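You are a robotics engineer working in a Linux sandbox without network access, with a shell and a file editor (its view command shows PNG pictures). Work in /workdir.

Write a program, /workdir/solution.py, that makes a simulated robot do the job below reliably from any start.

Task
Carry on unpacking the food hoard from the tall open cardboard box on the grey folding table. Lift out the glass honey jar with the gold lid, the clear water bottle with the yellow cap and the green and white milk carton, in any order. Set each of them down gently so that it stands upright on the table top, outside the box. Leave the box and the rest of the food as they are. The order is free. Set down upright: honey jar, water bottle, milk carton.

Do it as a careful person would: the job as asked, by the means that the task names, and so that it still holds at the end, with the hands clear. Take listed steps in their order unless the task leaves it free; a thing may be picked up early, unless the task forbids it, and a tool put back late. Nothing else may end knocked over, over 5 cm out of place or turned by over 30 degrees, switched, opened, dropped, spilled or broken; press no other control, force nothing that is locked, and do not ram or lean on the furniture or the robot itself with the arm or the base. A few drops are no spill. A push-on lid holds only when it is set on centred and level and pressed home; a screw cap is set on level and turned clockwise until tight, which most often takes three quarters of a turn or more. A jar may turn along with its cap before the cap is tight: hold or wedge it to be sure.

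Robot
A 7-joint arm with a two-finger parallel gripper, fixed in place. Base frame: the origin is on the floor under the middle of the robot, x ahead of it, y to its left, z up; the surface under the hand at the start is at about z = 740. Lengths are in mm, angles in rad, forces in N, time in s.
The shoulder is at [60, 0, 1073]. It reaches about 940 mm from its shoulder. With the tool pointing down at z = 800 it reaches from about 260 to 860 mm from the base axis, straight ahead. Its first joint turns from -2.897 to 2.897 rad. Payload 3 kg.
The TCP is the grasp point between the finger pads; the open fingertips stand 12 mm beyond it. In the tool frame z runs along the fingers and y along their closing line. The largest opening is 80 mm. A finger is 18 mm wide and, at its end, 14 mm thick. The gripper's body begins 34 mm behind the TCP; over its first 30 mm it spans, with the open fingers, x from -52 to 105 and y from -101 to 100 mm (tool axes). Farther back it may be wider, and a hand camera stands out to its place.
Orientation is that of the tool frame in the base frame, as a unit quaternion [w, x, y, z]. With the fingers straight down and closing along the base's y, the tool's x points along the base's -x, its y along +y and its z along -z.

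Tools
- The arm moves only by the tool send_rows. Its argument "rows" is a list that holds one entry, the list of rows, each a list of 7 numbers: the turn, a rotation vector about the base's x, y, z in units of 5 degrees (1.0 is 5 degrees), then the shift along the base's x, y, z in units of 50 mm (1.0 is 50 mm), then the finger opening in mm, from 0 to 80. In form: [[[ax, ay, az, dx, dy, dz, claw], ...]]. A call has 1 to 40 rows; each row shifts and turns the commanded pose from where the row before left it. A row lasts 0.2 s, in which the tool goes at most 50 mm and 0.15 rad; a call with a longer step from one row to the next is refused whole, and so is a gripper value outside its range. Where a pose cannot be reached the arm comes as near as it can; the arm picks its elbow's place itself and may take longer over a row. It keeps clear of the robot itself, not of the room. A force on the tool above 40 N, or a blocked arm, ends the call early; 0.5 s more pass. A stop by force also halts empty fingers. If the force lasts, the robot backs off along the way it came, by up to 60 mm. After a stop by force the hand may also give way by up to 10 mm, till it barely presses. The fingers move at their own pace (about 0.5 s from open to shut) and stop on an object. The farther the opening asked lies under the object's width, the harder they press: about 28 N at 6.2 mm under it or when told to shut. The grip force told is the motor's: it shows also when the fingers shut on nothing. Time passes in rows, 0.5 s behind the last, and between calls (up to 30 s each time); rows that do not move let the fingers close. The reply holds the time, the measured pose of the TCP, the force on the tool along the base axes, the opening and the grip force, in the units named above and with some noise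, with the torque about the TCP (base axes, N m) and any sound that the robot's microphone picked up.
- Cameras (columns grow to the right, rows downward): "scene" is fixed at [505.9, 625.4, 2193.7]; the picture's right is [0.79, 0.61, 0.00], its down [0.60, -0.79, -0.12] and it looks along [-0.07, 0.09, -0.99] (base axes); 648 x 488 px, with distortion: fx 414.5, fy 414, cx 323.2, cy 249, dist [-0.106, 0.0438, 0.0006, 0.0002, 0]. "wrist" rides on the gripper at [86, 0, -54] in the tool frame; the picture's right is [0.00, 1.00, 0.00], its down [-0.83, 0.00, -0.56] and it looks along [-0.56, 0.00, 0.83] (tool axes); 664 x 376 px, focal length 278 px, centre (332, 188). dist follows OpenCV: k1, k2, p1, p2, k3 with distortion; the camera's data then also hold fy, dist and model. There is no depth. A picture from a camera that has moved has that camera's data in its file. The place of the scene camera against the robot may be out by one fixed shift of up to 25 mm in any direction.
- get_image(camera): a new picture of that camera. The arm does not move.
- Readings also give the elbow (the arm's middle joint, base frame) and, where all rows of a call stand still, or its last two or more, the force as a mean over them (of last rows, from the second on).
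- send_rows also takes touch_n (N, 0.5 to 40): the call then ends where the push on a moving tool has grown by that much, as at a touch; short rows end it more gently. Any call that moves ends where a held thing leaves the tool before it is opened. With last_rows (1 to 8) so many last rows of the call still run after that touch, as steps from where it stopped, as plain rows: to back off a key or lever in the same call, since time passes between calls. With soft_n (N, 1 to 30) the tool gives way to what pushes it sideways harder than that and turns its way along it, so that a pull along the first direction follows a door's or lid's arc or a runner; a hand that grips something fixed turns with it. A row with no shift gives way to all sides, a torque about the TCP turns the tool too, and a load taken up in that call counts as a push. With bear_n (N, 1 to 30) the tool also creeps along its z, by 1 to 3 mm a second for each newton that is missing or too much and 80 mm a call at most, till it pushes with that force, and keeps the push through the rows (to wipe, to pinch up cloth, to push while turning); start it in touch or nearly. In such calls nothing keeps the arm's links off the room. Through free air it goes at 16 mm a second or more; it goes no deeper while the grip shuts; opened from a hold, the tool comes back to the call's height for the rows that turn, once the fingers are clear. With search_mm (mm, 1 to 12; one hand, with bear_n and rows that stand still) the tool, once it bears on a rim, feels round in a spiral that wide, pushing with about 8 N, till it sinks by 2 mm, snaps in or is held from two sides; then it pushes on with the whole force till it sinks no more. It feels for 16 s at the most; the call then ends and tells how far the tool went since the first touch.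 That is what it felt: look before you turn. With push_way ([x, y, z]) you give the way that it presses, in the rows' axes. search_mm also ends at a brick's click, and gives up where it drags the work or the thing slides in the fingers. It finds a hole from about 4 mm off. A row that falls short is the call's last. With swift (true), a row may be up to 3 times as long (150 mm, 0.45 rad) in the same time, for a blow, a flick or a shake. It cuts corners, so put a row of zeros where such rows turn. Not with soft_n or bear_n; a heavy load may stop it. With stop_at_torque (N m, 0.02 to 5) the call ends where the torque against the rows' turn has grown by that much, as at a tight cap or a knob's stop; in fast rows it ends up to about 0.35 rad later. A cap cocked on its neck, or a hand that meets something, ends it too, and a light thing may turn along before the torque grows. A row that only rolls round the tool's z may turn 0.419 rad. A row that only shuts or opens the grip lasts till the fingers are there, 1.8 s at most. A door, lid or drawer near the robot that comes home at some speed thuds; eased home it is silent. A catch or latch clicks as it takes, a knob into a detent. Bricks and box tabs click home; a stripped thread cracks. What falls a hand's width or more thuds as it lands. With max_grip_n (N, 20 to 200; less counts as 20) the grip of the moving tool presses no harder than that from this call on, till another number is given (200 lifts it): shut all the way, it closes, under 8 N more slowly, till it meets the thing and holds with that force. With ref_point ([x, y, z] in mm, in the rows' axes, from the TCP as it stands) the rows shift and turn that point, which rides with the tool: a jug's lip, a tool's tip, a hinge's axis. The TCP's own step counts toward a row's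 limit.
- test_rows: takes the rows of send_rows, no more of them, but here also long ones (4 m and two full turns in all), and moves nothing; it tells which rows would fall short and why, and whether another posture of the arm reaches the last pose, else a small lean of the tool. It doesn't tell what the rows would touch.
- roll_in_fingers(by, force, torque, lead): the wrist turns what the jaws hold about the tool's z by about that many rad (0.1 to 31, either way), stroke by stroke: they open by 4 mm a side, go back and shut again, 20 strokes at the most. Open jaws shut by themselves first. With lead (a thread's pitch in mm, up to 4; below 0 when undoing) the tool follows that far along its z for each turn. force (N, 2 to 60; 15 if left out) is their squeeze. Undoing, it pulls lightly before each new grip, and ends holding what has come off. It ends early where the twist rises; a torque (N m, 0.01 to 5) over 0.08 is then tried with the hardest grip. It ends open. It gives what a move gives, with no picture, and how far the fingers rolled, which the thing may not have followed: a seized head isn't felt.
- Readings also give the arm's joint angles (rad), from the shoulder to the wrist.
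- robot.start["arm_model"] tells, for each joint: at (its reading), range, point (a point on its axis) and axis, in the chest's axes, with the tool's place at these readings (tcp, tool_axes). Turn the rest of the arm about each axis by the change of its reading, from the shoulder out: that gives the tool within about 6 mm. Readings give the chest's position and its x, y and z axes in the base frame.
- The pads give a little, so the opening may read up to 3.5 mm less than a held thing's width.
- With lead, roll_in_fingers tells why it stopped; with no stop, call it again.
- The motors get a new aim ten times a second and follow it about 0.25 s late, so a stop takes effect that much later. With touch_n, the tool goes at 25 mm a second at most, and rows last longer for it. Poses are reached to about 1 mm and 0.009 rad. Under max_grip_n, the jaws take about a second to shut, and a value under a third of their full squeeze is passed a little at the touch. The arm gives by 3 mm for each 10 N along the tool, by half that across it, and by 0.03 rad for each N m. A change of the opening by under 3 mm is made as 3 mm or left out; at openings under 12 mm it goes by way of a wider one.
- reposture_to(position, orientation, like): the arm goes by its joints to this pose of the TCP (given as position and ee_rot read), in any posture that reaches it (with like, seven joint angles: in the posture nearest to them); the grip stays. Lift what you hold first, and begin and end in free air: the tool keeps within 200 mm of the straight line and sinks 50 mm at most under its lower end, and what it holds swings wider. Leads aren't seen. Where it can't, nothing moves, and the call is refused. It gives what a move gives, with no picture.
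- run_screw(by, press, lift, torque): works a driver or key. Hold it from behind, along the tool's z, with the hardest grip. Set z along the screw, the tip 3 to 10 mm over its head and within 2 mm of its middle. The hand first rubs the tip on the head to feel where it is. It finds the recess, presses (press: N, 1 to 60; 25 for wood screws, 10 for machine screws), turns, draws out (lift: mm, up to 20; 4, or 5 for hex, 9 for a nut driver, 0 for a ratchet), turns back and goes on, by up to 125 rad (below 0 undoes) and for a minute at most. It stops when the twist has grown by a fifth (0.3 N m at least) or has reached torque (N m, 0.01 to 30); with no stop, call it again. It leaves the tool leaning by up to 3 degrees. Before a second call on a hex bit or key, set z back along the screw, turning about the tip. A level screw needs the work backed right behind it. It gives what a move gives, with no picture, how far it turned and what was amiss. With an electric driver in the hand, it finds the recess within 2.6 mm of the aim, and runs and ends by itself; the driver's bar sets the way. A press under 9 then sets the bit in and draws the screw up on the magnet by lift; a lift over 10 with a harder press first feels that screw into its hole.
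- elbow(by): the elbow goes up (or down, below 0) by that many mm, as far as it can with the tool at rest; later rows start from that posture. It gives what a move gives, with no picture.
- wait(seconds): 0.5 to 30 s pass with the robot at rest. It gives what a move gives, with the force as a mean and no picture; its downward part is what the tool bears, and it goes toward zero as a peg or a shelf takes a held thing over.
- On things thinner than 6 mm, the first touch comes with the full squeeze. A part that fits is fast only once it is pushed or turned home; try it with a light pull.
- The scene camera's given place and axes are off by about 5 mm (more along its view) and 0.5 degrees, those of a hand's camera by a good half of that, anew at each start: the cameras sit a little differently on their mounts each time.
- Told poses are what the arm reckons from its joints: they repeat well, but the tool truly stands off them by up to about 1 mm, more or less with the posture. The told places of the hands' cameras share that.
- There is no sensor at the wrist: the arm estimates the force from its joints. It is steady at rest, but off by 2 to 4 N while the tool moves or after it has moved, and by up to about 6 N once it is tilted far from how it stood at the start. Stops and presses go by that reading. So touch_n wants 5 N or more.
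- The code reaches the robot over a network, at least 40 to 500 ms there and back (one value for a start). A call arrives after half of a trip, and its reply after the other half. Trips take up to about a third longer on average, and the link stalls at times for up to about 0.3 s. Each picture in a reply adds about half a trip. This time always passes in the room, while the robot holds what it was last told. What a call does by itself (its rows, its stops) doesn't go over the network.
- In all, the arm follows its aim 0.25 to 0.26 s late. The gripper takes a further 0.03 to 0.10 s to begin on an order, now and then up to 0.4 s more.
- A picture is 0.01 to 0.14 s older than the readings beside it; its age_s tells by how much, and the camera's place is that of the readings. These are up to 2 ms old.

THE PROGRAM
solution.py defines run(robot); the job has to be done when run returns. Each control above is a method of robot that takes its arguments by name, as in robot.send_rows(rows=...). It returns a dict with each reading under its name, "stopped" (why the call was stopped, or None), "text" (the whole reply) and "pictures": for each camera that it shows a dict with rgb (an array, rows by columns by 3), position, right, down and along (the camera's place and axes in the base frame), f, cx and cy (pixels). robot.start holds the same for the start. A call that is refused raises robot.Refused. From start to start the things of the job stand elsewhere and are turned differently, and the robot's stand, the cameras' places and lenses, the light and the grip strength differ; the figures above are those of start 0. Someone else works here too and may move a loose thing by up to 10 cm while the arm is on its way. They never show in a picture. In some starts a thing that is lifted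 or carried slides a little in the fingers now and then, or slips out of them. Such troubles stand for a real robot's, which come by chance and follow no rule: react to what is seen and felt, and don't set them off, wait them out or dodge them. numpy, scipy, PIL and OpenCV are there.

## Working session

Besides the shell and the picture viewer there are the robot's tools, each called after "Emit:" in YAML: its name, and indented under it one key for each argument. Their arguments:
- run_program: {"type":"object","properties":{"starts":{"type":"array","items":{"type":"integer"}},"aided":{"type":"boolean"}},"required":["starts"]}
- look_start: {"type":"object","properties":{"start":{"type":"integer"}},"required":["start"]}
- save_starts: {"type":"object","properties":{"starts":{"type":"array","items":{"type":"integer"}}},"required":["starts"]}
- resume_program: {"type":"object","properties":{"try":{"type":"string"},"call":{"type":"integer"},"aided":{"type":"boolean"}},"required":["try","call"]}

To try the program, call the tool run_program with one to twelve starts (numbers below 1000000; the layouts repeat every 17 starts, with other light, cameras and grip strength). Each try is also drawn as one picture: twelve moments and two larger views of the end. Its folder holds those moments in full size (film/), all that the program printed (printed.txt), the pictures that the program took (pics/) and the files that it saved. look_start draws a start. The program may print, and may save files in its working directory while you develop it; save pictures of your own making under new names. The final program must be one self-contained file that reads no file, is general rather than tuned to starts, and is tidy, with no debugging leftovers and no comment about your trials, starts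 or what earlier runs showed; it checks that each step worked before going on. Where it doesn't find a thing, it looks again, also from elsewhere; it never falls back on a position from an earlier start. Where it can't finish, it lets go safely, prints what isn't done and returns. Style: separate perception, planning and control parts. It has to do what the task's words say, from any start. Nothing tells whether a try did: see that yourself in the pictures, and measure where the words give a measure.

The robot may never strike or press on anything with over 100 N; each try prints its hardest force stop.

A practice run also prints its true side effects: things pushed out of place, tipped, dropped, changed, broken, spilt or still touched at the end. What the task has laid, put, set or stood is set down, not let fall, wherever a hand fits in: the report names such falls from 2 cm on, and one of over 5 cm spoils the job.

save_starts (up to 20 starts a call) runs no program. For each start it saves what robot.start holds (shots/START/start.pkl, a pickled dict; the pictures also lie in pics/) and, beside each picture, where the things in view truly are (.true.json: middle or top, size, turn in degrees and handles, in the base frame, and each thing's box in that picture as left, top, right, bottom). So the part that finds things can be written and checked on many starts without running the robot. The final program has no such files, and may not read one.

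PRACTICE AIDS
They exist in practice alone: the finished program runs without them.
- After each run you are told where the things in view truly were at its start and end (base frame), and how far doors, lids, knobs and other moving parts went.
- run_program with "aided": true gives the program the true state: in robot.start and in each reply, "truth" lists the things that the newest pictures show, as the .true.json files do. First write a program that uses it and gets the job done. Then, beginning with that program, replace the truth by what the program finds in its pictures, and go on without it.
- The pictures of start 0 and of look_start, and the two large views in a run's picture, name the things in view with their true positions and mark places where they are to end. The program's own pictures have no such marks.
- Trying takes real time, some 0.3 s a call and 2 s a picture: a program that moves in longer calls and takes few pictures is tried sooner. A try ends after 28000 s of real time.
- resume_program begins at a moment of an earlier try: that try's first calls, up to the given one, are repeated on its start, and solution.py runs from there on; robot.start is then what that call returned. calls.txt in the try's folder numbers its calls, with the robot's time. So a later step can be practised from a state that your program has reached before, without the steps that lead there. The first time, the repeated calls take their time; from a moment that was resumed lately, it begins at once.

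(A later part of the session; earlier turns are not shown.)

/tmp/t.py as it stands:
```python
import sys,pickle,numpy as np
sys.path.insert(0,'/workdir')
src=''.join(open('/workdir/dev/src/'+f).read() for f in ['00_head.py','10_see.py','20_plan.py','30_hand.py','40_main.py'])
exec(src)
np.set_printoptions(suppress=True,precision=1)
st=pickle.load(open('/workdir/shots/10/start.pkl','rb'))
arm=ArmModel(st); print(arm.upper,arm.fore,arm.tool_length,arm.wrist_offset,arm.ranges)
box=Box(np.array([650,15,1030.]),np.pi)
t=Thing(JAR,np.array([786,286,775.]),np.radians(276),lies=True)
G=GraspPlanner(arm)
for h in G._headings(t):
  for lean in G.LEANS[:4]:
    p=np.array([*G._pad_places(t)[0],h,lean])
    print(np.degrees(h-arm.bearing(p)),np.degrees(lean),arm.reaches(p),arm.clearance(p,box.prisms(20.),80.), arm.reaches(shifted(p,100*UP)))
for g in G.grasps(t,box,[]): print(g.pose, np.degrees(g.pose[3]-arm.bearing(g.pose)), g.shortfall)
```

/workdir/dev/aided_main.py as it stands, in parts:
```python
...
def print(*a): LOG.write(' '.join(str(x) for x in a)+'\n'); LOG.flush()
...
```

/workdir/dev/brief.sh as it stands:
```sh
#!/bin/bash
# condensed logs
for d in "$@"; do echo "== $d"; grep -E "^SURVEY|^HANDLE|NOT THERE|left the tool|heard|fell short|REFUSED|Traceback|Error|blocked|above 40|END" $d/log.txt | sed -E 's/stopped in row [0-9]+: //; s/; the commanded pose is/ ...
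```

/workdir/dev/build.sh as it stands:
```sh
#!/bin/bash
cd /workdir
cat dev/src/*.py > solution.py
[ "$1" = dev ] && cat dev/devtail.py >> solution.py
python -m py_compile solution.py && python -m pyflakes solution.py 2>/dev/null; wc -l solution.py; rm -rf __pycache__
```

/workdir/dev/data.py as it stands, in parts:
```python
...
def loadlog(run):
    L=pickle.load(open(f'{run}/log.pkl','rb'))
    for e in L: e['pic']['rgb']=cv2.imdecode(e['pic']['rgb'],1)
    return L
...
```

Emit:
run_program:
  starts: [10,12,5,9,11,14]
  aided: true

```text
start 10: the program ran to its end; ended at 323 s after 169 calls; force stops 0; side effects: none; picture: runs/040_start10/film.png
truly, at the start (base frame, mm): honey jar middle [655.0, 90.0, 1011.0], turned 180.0 degrees; folding table top [890.0, 155.0, 740.0], turned 180.0 degrees; water bottle middle [675.0, -27.0, 960.0], turned 180.0 degrees; long life milk carton middle [635.0, -96.0, 955.0], turned 180.0 degrees; tuck flap middle [435.0, 27.0, 1047.0], turned to 3.0 degrees (shut 0.0, open 90.0); cardboard box lid middle [508.0, 20.0, 1029.0], turned to 180.1 degrees (shut 0.0, open 180.0); lid middle [635.0, -96.0, 1054.0], turned 180.0 degrees; lid middle [675.0, -27.0, 1063.0], turned 180.0 degrees; lid middle [655.0, 90.0, 1056.0], turned 180.0 degrees; locking tab middle [736.0, 13.0, 1001.0], turned to -0.0 degrees (shut 0.0, open 90.0); locking tongue middle [748.0, 13.0, 1017.0], turned to -6.0 degrees (shut 0.0, open 60.0)
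truly, at the end (base frame, mm): honey jar middle [500.0, 419.0, 788.0], turned 178.0 degrees; folding table top [890.0, 155.0, 740.0], turned 180.0 degrees; water bottle middle [679.0, 399.0, 846.0], turned 174.0 degrees; long life milk carton middle [840.0, 340.0, 841.0], turned -156.0 degrees; cardboard box lid middle [508.0, 20.0, 1028.0], turned to 180.3 degrees (shut 0.0, open 180.0); locking tongue middle [748.0, 13.0, 1017.0], turned to -6.0 degrees (shut 0.0, open 60.0); locking tab middle [736.0, 13.0, 1001.0], turned to -0.0 degrees (shut 0.0, open 90.0); tuck flap middle [435.0, 27.0, 1047.0], turned to 3.0 degrees (shut 0.0, open 90.0); can of kidney beans middle [662.0, 91.0, 908.0], turned -70.0 degrees; tall cardboard box middle [650.0, 15.0, 885.0], turned 180.0 degrees; trail meal pouch middle [650.0, 33.0, 838.0], turned 180.0 degrees; can of tomatoes middle [635.0, -96.0, 798.0], turned 180.0 degrees; can of tomatoes middle [675.0, -27.0, 798.0], turned 180.0 degrees; can of kidney beans middle [662.0, 91.0, 798.0], turned -140.0 degrees
truly, parts that move: tuck flap turns from 0 (shut) to 90 (open) degrees: 3 at the start, 3 to 3 on the way, 3 at the end; cardboard box lid turns from 0 (shut) to 180 (open) degrees: 180.1 at the start, 180.1 to 180.3 on the way, 180.3 at the end; locking tab turns from 0 (shut) to 90 (open) degrees: -0 at the start, -0 to -0 on the way, -0 at the end; locking tongue turns from 0 (shut) to 60 (open) degrees: -6 at the start, -6 to -6 on the way, -6 at the end
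The honey jar slipped out of the fingers; looking for it.
The honey jar slipped out of the fingers; looking for it.
Done: the honey jar, the water bottle and the milk carton stand on the table.

start 12: the program ran to its end; ended at 257 s after 149 calls; force stops 0; side effects: milk tipped; milk was dropped, not set down; long life milk carton was let fall 42 cm into its place; picture: runs/040_start12/film.png
truly, at the start (base frame, mm): honey jar middle [655.0, 91.0, 1011.0], turned 180.0 degrees; folding table top [890.0, 155.0, 740.0], turned -180.0 degrees; water bottle middle [675.0, -26.0, 960.0], turned 180.0 degrees; long life milk carton middle [635.0, -94.0, 955.0], turned -180.0 degrees; lid middle [655.0, 91.0, 1056.0], turned -180.0 degrees; tuck flap middle [435.0, 28.0, 1047.0], turned to 3.0 degrees (shut 0.0, open 90.0); cardboard box lid middle [508.0, 21.0, 1029.0], turned to 180.1 degrees (shut 0.0, open 180.0); lid middle [675.0, -26.0, 1063.0], turned 180.0 degrees; lid middle [635.0, -94.0, 1054.0], turned -180.0 degrees; locking tongue middle [748.0, 14.0, 1017.0], turned to -6.0 degrees (shut 0.0, open 60.0); locking tab middle [736.0, 14.0, 1001.0], turned to -0.0 degrees (shut 0.0, open 90.0); can of kidney beans middle [661.0, 92.0, 908.0], turned -70.0 degrees; tall cardboard box middle [650.0, 16.0, 885.0], turned -180.0 degrees
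truly, at the end (base frame, mm): honey jar middle [681.0, 380.0, 788.0], turned -176.0 degrees; folding table top [890.0, 155.0, 740.0], turned -180.0 degrees; water bottle middle [560.0, 421.0, 846.0], turned 180.0 degrees; long life milk carton middle [391.0, 492.0, 770.0], turned 179.0 degrees; cardboard box lid middle [508.0, 21.0, 1028.0], turned to 180.3 degrees (shut 0.0, open 180.0); tuck flap middle [435.0, 28.0, 1047.0], turned to 3.0 degrees (shut 0.0, open 90.0); locking tongue middle [748.0, 14.0, 1017.0], turned to -6.0 degrees (shut 0.0, open 60.0); locking tab middle [736.0, 14.0, 1001.0], turned to -0.0 degrees (shut 0.0, open 90.0); can of kidney beans middle [661.0, 92.0, 908.0], turned -70.0 degrees; tall cardboard box middle [650.0, 16.0, 885.0], turned -180.0 degrees; trail meal pouch middle [650.0, 34.0, 838.0], turned -180.0 degrees; lid middle [560.0, 421.0, 950.0], turned 180.0 degrees; can of kidney beans middle [662.0, 92.0, 798.0], turned -140.0 degrees; can of tomatoes middle [675.0, -26.0, 798.0], turned -180.0 degrees; can of tomatoes middle [635.0, -95.0, 798.0], turned -180.0 degrees
truly, parts that move: tuck flap turns from 0 (shut) to 90 (open) degrees: 3 at the start, 3 to 3 on the way, 3 at the end; cardboard box lid turns from 0 (shut) to 180 (open) degrees: 180.1 at the start, 180.1 to 180.3 on the way, 180.3 at the end; locking tongue turns from 0 (shut) to 60 (open) degrees: -6 at the start, -6 to -6 on the way, -6 at the end; locking tab turns from 0 (shut) to 90 (open) degrees: -0 at the start, -0 to -0 on the way, -0 at the end
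The milk carton slipped out of the fingers; looking for it.
Not done: not seen upright on the table: milk carton.

start 5: the program ran to its end; ended at 282 s after 150 calls; force stops 0; side effects: none; picture: runs/040_start5/film.png
truly, at the start (base frame, mm): honey jar middle [411.0, 587.0, 1011.0], turned -135.0 degrees; folding table top [590.0, 739.0, 740.0], turned -135.0 degrees; water bottle middle [508.0, 518.0, 960.0], turned -135.0 degrees; long life milk carton middle [528.0, 441.0, 955.0], turned -135.0 degrees; tuck flap middle [300.0, 386.0, 1047.0], turned to 3.0 degrees (shut 0.0, open 90.0); lid middle [528.0, 441.0, 1054.0], turned -135.0 degrees; cardboard box lid middle [356.0, 433.0, 1029.0], turned to 180.1 degrees (shut 0.0, open 180.0); lid middle [508.0, 518.0, 1063.0], turned -135.0 degrees; lid middle [411.0, 587.0, 1056.0], turned -135.0 degrees
truly, at the end (base frame, mm): honey jar middle [120.0, 440.0, 788.0], turned -157.0 degrees; folding table top [590.0, 739.0, 740.0], turned -135.0 degrees; water bottle middle [243.0, 761.0, 846.0], turned -108.0 degrees; long life milk carton middle [79.0, 582.0, 841.0], turned 178.0 degrees; cardboard box lid middle [356.0, 433.0, 1028.0], turned to 180.5 degrees (shut 0.0, open 180.0); locking tongue middle [531.0, 598.0, 1017.0], turned to -6.0 degrees (shut 0.0, open 60.0); locking tab middle [522.0, 589.0, 1001.0], turned to -0.1 degrees (shut 0.0, open 90.0); tuck flap middle [300.0, 386.0, 1046.0], turned to 3.0 degrees (shut 0.0, open 90.0); can of kidney beans middle [414.0, 592.0, 908.0], turned -25.0 degrees; tall cardboard box middle [460.0, 530.0, 885.0], turned -135.0 degrees; trail meal pouch middle [447.0, 543.0, 838.0], turned -135.0 degrees; can of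 tomatoes middle [528.0, 441.0, 798.0], turned -135.0 degrees; can of tomatoes middle [508.0, 518.0, 798.0], turned -135.0 degrees; can of kidney beans middle [415.0, 592.0, 798.0], turned -95.0 degrees
truly, parts that move: tuck flap turns from 0 (shut) to 90 (open) degrees: 3 at the start, 3 to 3 on the way, 3 at the end; cardboard box lid turns from 0 (shut) to 180 (open) degrees: 180.1 at the start, 180.1 to 180.5 on the way, 180.5 at the end; locking tongue turns from 0 (shut) to 60 (open) degrees: -6 at the start, -6 to -6 on the way, -6 at the end; locking tab turns from 0 (shut) to 90 (open) degrees: -0 at the start, -0.1 to -0 on the way, -0.1 at the end
The honey jar slipped out of the fingers; looking for it.
Done: the honey jar, the water bottle and the milk carton stand on the table.

start 9: the program ran to its end; ended at 284 s after 138 calls; force stops 0; side effects: none; picture: runs/040_start9/film.png
truly, at the start (base frame, mm): honey jar middle [576.0, 523.0, 1011.0], turned -135.0 degrees; folding table top [590.0, 739.0, 740.0], turned -135.0 degrees; water bottle middle [672.0, 454.0, 960.0], turned -135.0 degrees; long life milk carton middle [693.0, 377.0, 955.0], turned -135.0 degrees; tuck flap middle [464.0, 322.0, 1047.0], turned to 3.0 degrees (shut 0.0, open 90.0); cardboard box lid middle [521.0, 369.0, 1029.0], turned to 180.1 degrees (shut 0.0, open 180.0); lid middle [576.0, 522.0, 1056.0], turned -135.0 degrees; lid middle [693.0, 377.0, 1054.0], turned -135.0 degrees; lid middle [672.0, 454.0, 1063.0], turned -135.0 degrees
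truly, at the end (base frame, mm): honey jar middle [140.0, 459.0, 788.0], turned -145.0 degrees; folding table top [590.0, 739.0, 740.0], turned -135.0 degrees; water bottle middle [420.0, 743.0, 846.0], turned -108.0 degrees; long life milk carton middle [300.0, 662.0, 841.0], turned -111.0 degrees; cardboard box lid middle [521.0, 369.0, 1028.0], turned to 180.3 degrees (shut 0.0, open 180.0); tuck flap middle [464.0, 322.0, 1047.0], turned to 3.0 degrees (shut 0.0, open 90.0); locking tongue middle [696.0, 533.0, 1017.0], turned to -6.0 degrees (shut 0.0, open 60.0); locking tab middle [687.0, 525.0, 1001.0], turned to -0.0 degrees (shut 0.0, open 90.0); can of kidney beans middle [579.0, 527.0, 908.0], turned -25.0 degrees; tall cardboard box middle [625.0, 465.0, 885.0], turned -135.0 degrees; lid middle [420.0, 743.0, 950.0], turned -108.0 degrees; lid middle [300.0, 662.0, 941.0], turned -111.0 degrees; trail meal pouch middle [612.0, 478.0, 838.0], turned -135.0 degrees; can of tomatoes middle [672.0, 454.0, 798.0], turned -135.0 degrees; can of tomatoes middle [693.0, 377.0, 798.0], turned -135.0 degrees
truly, parts that move: tuck flap turns from 0 (shut) to 90 (open) degrees: 3 at the start, 3 to 3 on the way, 3 at the end; cardboard box lid turns from 0 (shut) to 180 (open) degrees: 180.1 at the start, 180.1 to 180.3 on the way, 180.3 at the end; locking tongue turns from 0 (shut) to 60 (open) degrees: -6 at the start, -6 to -6 on the way, -6 at the end; locking tab turns from 0 (shut) to 90 (open) degrees: -0 at the start, -0 to -0 on the way, -0 at the end
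The honey jar slipped out of the fingers; looking for it.
Done: the honey jar, the water bottle and the milk carton stand on the table.

start 11: the program ran to its end; ended at 266 s after 139 calls; force stops 0; side effects: none; picture: runs/040_start11/film.png
truly, at the start (base frame, mm): honey jar middle [493.0, 511.0, 1011.0], turned -135.0 degrees; folding table top [590.0, 810.0, 740.0], turned -135.0 degrees; water bottle middle [590.0, 443.0, 960.0], turned -135.0 degrees; long life milk carton middle [611.0, 366.0, 955.0], turned -135.0 degrees; tuck flap middle [382.0, 311.0, 1047.0], turned to 3.0 degrees (shut 0.0, open 90.0); cardboard box lid middle [439.0, 358.0, 1029.0], turned to 180.1 degrees (shut 0.0, open 180.0); lid middle [493.0, 511.0, 1056.0], turned -135.0 degrees
truly, at the end (base frame, mm): honey jar middle [200.0, 720.0, 788.0], turned -135.0 degrees; folding table top [590.0, 810.0, 740.0], turned -135.0 degrees; water bottle middle [180.0, 559.0, 846.0], turned -140.0 degrees; long life milk carton middle [380.0, 761.0, 841.0], turned -112.0 degrees; cardboard box lid middle [439.0, 358.0, 1028.0], turned to 180.3 degrees (shut 0.0, open 180.0); tuck flap middle [382.0, 311.0, 1047.0], turned to 3.0 degrees (shut 0.0, open 90.0); locking tongue middle [614.0, 522.0, 1017.0], turned to -6.0 degrees (shut 0.0, open 60.0); locking tab middle [605.0, 513.0, 1001.0], turned to -0.0 degrees (shut 0.0, open 90.0); can of kidney beans middle [497.0, 516.0, 908.0], turned -25.0 degrees; tall cardboard box middle [543.0, 454.0, 885.0], turned -135.0 degrees; lid middle [180.0, 559.0, 950.0], turned -140.0 degrees; lid middle [380.0, 761.0, 941.0], turned -112.0 degrees; trail meal pouch middle [530.0, 467.0, 838.0], turned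 -135.0 degrees; can of tomatoes middle [590.0, 443.0, 798.0], turned -135.0 degrees; can of tomatoes middle [611.0, 366.0, 798.0], turned -135.0 degrees
truly, parts that move: tuck flap turns from 0 (shut) to 90 (open) degrees: 3 at the start, 3 to 3 on the way, 3 at the end; cardboard box lid turns from 0 (shut) to 180 (open) degrees: 180.1 at the start, 180.1 to 180.3 on the way, 180.3 at the end; locking tongue turns from 0 (shut) to 60 (open) degrees: -6 at the start, -6 to -6 on the way, -6 at the end; locking tab turns from 0 (shut) to 90 (open) degrees: -0 at the start, -0 to -0 on the way, -0 at the end
The milk carton slipped out of the fingers; looking for it.
Done: the honey jar, the water bottle and the milk carton stand on the table.

start 14: the program ran to its end; ended at 305 s after 125 calls; force stops 0; side effects: none; picture: runs/040_start14/film.png
truly, at the start (base frame, mm): honey jar middle [544.0, 491.0, 1011.0], turned -135.0 degrees; folding table top [590.0, 739.0, 740.0], turned -135.0 degrees; water bottle middle [641.0, 422.0, 960.0], turned -135.0 degrees; long life milk carton middle [661.0, 345.0, 955.0], turned -135.0 degrees; tuck flap middle [433.0, 290.0, 1047.0], turned to 3.0 degrees (shut 0.0, open 90.0); cardboard box lid middle [489.0, 337.0, 1029.0], turned to 180.1 degrees (shut 0.0, open 180.0); lid middle [661.0, 345.0, 1054.0], turned -135.0 degrees
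truly, at the end (base frame, mm): honey jar middle [299.0, 698.0, 788.0], turned -133.0 degrees; folding table top [590.0, 739.0, 740.0], turned -135.0 degrees; water bottle middle [443.0, 743.0, 846.0], turned -108.0 degrees; long life milk carton middle [160.0, 639.0, 841.0], turned -143.0 degrees; cardboard box lid middle [489.0, 337.0, 1028.0], turned to 180.4 degrees (shut 0.0, open 180.0); tuck flap middle [433.0, 290.0, 1047.0], turned to 3.0 degrees (shut 0.0, open 90.0); locking tongue middle [664.0, 501.0, 1017.0], turned to -6.0 degrees (shut 0.0, open 60.0); locking tab middle [655.0, 493.0, 1001.0], turned to -0.1 degrees (shut 0.0, open 90.0); can of kidney beans middle [547.0, 496.0, 908.0], turned -25.0 degrees; tall cardboard box middle [593.0, 433.0, 885.0], turned -135.0 degrees; lid middle [443.0, 743.0, 950.0], turned -108.0 degrees; trail meal pouch middle [580.0, 446.0, 838.0], turned -135.0 degrees; can of kidney beans middle [548.0, 496.0, 798.0], turned -95.0 degrees; can of tomatoes middle [641.0, 422.0, 798.0], turned -135.0 degrees; can of tomatoes middle [661.0, 345.0, 798.0], turned -135.0 degrees
truly, parts that move: tuck flap turns from 0 (shut) to 90 (open) degrees: 3 at the start, 3 to 3 on the way, 3 at the end; cardboard box lid turns from 0 (shut) to 180 (open) degrees: 180.1 at the start, 180.1 to 180.4 on the way, 180.4 at the end; locking tongue turns from 0 (shut) to 60 (open) degrees: -6 at the start, -6 to -6 on the way, -6 at the end; locking tab turns from 0 (shut) to 90 (open) degrees: -0 at the start, -0.1 to -0 on the way, -0.1 at the end
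The honey jar slipped out of the fingers; looking for it.
Done: the honey jar, the water bottle and the milk carton stand on the table.
```

```bash
cd /workdir; dev/brief.sh runs/040_start* | grep -vE "^SURVEY.*'out', \[\]" | grep -E "==|FORCED|left the|LIES|LEANS" | cut -c1-220; python /tmp/t.py | awk 'NR>7' | head -40
```

```text
== runs/040_start10
  28 deliver rows t54 [674.7, 328.9, 1138.4] o 0.0 g 27.0 F [-1.0, -1.1, 0.7] q3 0.2  FORCED: the held thing left the tool heard: thud
SURVEY t79 ('in', ['bot [ 1.2  0.9 -0.6]', 'car [ 0.8  0.7 -0.2]'], 'out', ['jar LIES [3.6 3.  0. ] yaw 210'], 3, 'lamp', 2)
  53 lift rows t106 [749.2, 383.5, 898.8] o 55.0 g 0.1 F [-1.6, -0.9, -0.5] q3 0.0  the held thing left the tool 
== runs/040_start11
  100 deliver rows t202 [341.8, 674.8, 1095.1] o 0.0 g 28.2 F [0.1, 0.7, 2.1] q3 0.2  car rel [  -4   -5 -254] foot 740 tilt 0 FORCED: the held thing left the tool heard: thud
== runs/040_start12
  99 deliver rows t197 [400.5, 340.1, 1245.0] o 0.0 g 33.7 F [0.9, -0.9, 1.1] q3 0.4  FORCED: the held thing left the tool heard: thud, thud
== runs/040_start14
  26 deliver rows t64 [334.7, 601.6, 1138.0] o 0.0 g 23.3 F [1.2, -1.1, 1.4] q3 0.1  jar rel [   4   -1 -350] foot 740 tilt 0 FORCED: the held thing left the tool heard: thud
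== runs/040_start5
  56 deliver rows t110 [39.5, 560.3, 1000.0] o 0.0 g 21.4 F [-1.0, 0.8, 0.5] q3 0.4  jar rel [   0    2 -212] foot 740 tilt 0 FORCED: the held thing left the tool heard: thud
== runs/040_start9
  99 deliver rows t214 [120.6, 640.2, 1024.8] o 0.0 g 19.1 F [2.2, 1.7, -0.2] q3 0.3  jar rel [  -2    1 -237] foot 740 tilt 0 FORCED: the held thing left the tool heard: thud
75.50074119295591 0.0 [False] [-inf] [False]
75.50074119295591 5.0 [False] [-inf] [False]
75.50074119295591 10.0 [False] [-inf] [False]
75.50074119295591 14.999999999999998 [False] [-inf] [False]
-104.49925880704409 0.0 [ True] [-37.5] [ True]
-104.49925880704409 5.0 [ True] [-30.3] [ True]
-104.49925880704409 10.0 [ True] [-20.8] [ True]
-104.49925880704409 14.999999999999998 [False] [-inf] [ True]
-284.4992588070441 0.0 [ True] [-37.5] [ True]
-284.4992588070441 5.0 [ True] [-45.9] [ True]
-284.4992588070441 10.0 [ True] [-60.2] [ True]
-284.4992588070441 14.999999999999998 [ True] [-74.1] [ True]
60.500741192955914 0.0 [False] [-inf] [False]
60.500741192955914 5.0 [False] [-inf] [False]
60.500741192955914 10.0 [False] [-inf] [False]
60.500741192955914 14.999999999999998 [False] [-inf] [False]
-89.49925880704409 0.0 [ True] [-37.5] [ True]
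-89.49925880704409 5.0 [ True] [-30.3] [ True]
-89.49925880704409 10.0 [ True] [-21.2] [ True]
-89.49925880704409 14.999999999999998 [ True] [-11.1] [ True]
-119.49925880704409 0.0 [ True] [-37.5] [ True]
-119.49925880704409 5.0 [ True] [-31.2] [ True]
-119.49925880704409 10.0 [False] [-inf] [False]
-119.49925880704409 14.999999999999998 [False] [-inf] [False]
-269.4992588070441 0.0 [ True] [-37.5] [ True]
-269.4992588070441 5.0 [ True] [-45.1] [ True]
-269.4992588070441 10.0 [ True] [-59.] [ True]
-269.4992588070441 14.999999999999998 [ True] [-72.8] [ True]
```

```bash
cd /workdir; cat dev/data.py; python - <<'E'
import sys; sys.path.insert(0,'dev')
from data import *
L=loadlog('runs/040_start12')
S=[e for e in L if 'astray' in e['tag']]
print([(e['n'],e['tag']) for e in S])
print([t for t in S[0]['truth'] if 'milk' in t['name'] or t['name']=='lid'])
import cv2,numpy as np
im=np.vstack([cv2.resize(e['pic']['rgb'],None,fx=1.6,fy=1.6,interpolation=cv2.INTER_CUBIC) for e in S[:2]])
cv2.imwrite('/tmp/a.png',im[...,::-1])
E
```

```text
import pickle, cv2, glob, numpy as np
def loadlog(run):
    L=pickle.load(open(f'{run}/log.pkl','rb'))
    for e in L: e['pic']['rgb']=cv2.imdecode(e['pic']['rgb'],1)
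    return L
def montage(ims,n,path='/tmp/a.png',scale=1.0):
    h,w=ims[0].shape[:2]; ims=[cv2.resize(i,(int(w*scale),int(h*scale)),interpolation=cv2.INTER_AREA if scale<1 else cv2.INTER_CUBIC) for i in ims]
    while len(ims)%n: ims.append(ims[0]*0)
    cv2.imwrite(path,np.vstack([np.hstack(ims[i:i+n]) for i in range(0,len(ims),n)])[:,:,::-1])
[(115, 'survey/find_things/astray/table_views'), (117, 'survey/find_things/astray/table_views'), (139, 'survey/find_things/astray/table_views'), (141, 'survey/find_things/astray/table_views')]
[{'name': 'long life milk carton', 'centre': [391.0, 492.0, 770.0], 'size': [90.0, 61.0, 203.0], 'yaw': 179.0, 'tilt': 90, 'foot_top_z': [740.0, 801.0]}, {'name': 'lid', 'centre': [560.0, 421.0, 950.0], 'size': [32.0, 32.0, 13.0], 'yaw': 180.0, 'tilt': 0, 'foot_top_z': [943.0, 956.0]}]
```

View /tmp/a.png

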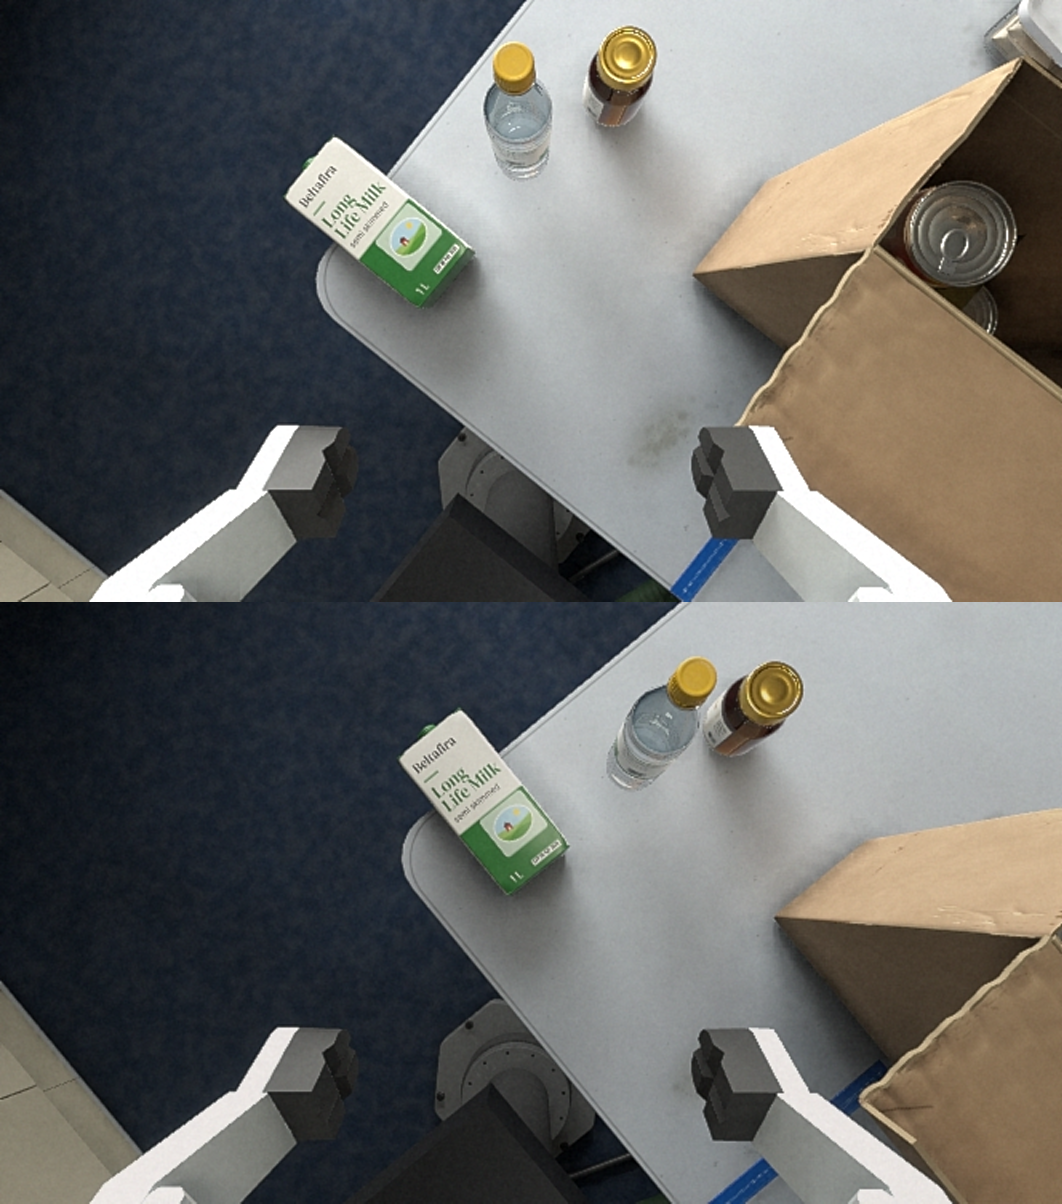

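```bash
cd /workdir; dev/build.sh; awk 'length>120{print FILENAME":"FNR": "length}' dev/src/*.py | wc -l; awk 'length>120{print FILENAME":"FNR": "$0}' dev/src/*.py | sed 's#dev/src/##'; python - <<'E'
import ast,re,collections
s=open('/workdir/solution.py').read(); t=ast.parse(s)
names=set()
for n in ast.walk(t):
    if isinstance(n,(ast.FunctionDef,ast.ClassDef)): names.add(n.name)
    if isinstance(n,ast.Name) and isinstance(n.ctx,ast.Store): names.add(n.id)
    if isinstance(n,ast.Attribute) and isinstance(n.ctx,ast.Store): names.add(n.attr)
    if isinstance(n,ast.arg): names.add(n.arg)
c=collections.Counter(re.findall(r'\w+',s))
print([n for n in names if c[n]<2])
E
```

```text
1518 solution.py
23
00_head.py:112:         outline = {(u * a, v * b) for u in np.linspace(-1, 1, 13) for v in np.linspace(-1, 1, 9) if max(abs(u), abs(v)) == 1}
00_head.py:150:         return np.array([self.centre + u * (self.HALF_WIDTH + margin) * out + v * (self.HALF_LENGTH + margin) * side + z * UP
10_see.py:104:             contrast = view.sample(shade, view.project(white - shifts)) - view.sample(shade, view.project(dark - shifts))
10_see.py:181:     normals = np.stack([across[:, 1], -across[:, 0]], 1) / np.maximum(np.linalg.norm(across, axis=1, keepdims=True), 1e-6)
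10_see.py:314:         off = np.maximum(np.abs(along) - Box.HALF_LENGTH, np.abs(across - Box.LID_WIDTH / 2) - Box.HALF_WIDTH - Box.LID_WIDTH / 2)
10_see.py:386:                                     for image in (1, view.yellow, ramp(view.slope(80.0), 0.008, 0.025))] for view in views], axis=0)
20_plan.py:104:         reached = ((distance < self.upper + self.fore - self.REACH_MARGIN) & (distance > 0.38 * (self.upper + self.fore))
20_plan.py:154:         bearings = np.clip(self.arm.bearing(spot), self.arm.BEARINGS[0], np.interp(radii, *zip(*self.CLEAR_OF_POST.items())))
20_plan.py:295:             clear_of_things = self.arm.clearance(poses, [p for t in (thing, *others) for p in t.prisms()], opening) > 0.9
20_plan.py:299:         return min(options, key=lambda grasp: grasp.shortfall + 2.5 * (grasp.opening < options[0].opening), default=None)
20_plan.py:414:             merit[np.linalg.norm(places[:, :2] - places[index, :2], axis=1) < (self.APART / 2 if route is None else self.APART)] = -np.inf
30_hand.py:49:         return np.column_stack([steps / self.ROW_TURN, shifts / self.ROW_SHIFT, np.full(len(poses), self.claw)]).tolist()
30_hand.py:58:         pace = np.minimum(np.minimum(np.arange(1, count + 1), np.arange(count, 0, -1)), 3.0) if count > 4 else np.ones(count)
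30_hand.py:122:         steps = [min(self.opening + slack, opening) for slack in (4.0, 7.5, 11.0, 17.0, 28.0)] if self.is_holding else []
30_hand.py:124:         self.reading = self.robot.send_rows(rows=[[[0, 0, 0, 0, 0, 0, claw] for claw in (*steps, opening) for _ in range(4)]])
40_main.py:78:                 view = self._look(shoulder + 600.0 * heading_vector(np.clip(bearing + turn, *self.hand.arm.BEARINGS)), self.HIGH)
40_main.py:126:         return [view.without(thing for thing in self.found.values() if thing.kind.is_round == kind.is_round) for view in views]
40_main.py:154:                 thing = self._on_table(kind, self._table_views([middle - aside, middle + aside], self.LOW), Grid(middle, 330.0, 3.0))
40_main.py:165:                        lambda kind: self._in_box(kind, self._box_views(self.box, -50.0) + self._box_views(self.box, 50.0))):
40_main.py:219:         self.done = self.set_down & {thing.kind for thing in scene.things if not (thing.lies or scene.box.holds(thing.top))}
40_main.py:224:         return next(iter(self.planner.sequence(waiting, scene.box, fixed, scene.table, may_ease)), None) if waiting else None
40_main.py:271:         self.hand.move(shifted(self.hand.pose, (grasp.pose[2] - self.hand.pose[2]) * UP), speed=10, touch=self.TABLE_TOUCH)
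40_main.py:289:             yield from itertools.islice(self.planner.transfers(grasp, start, places[apart], gaps[apart], scene.box, others), 2)
[]
```

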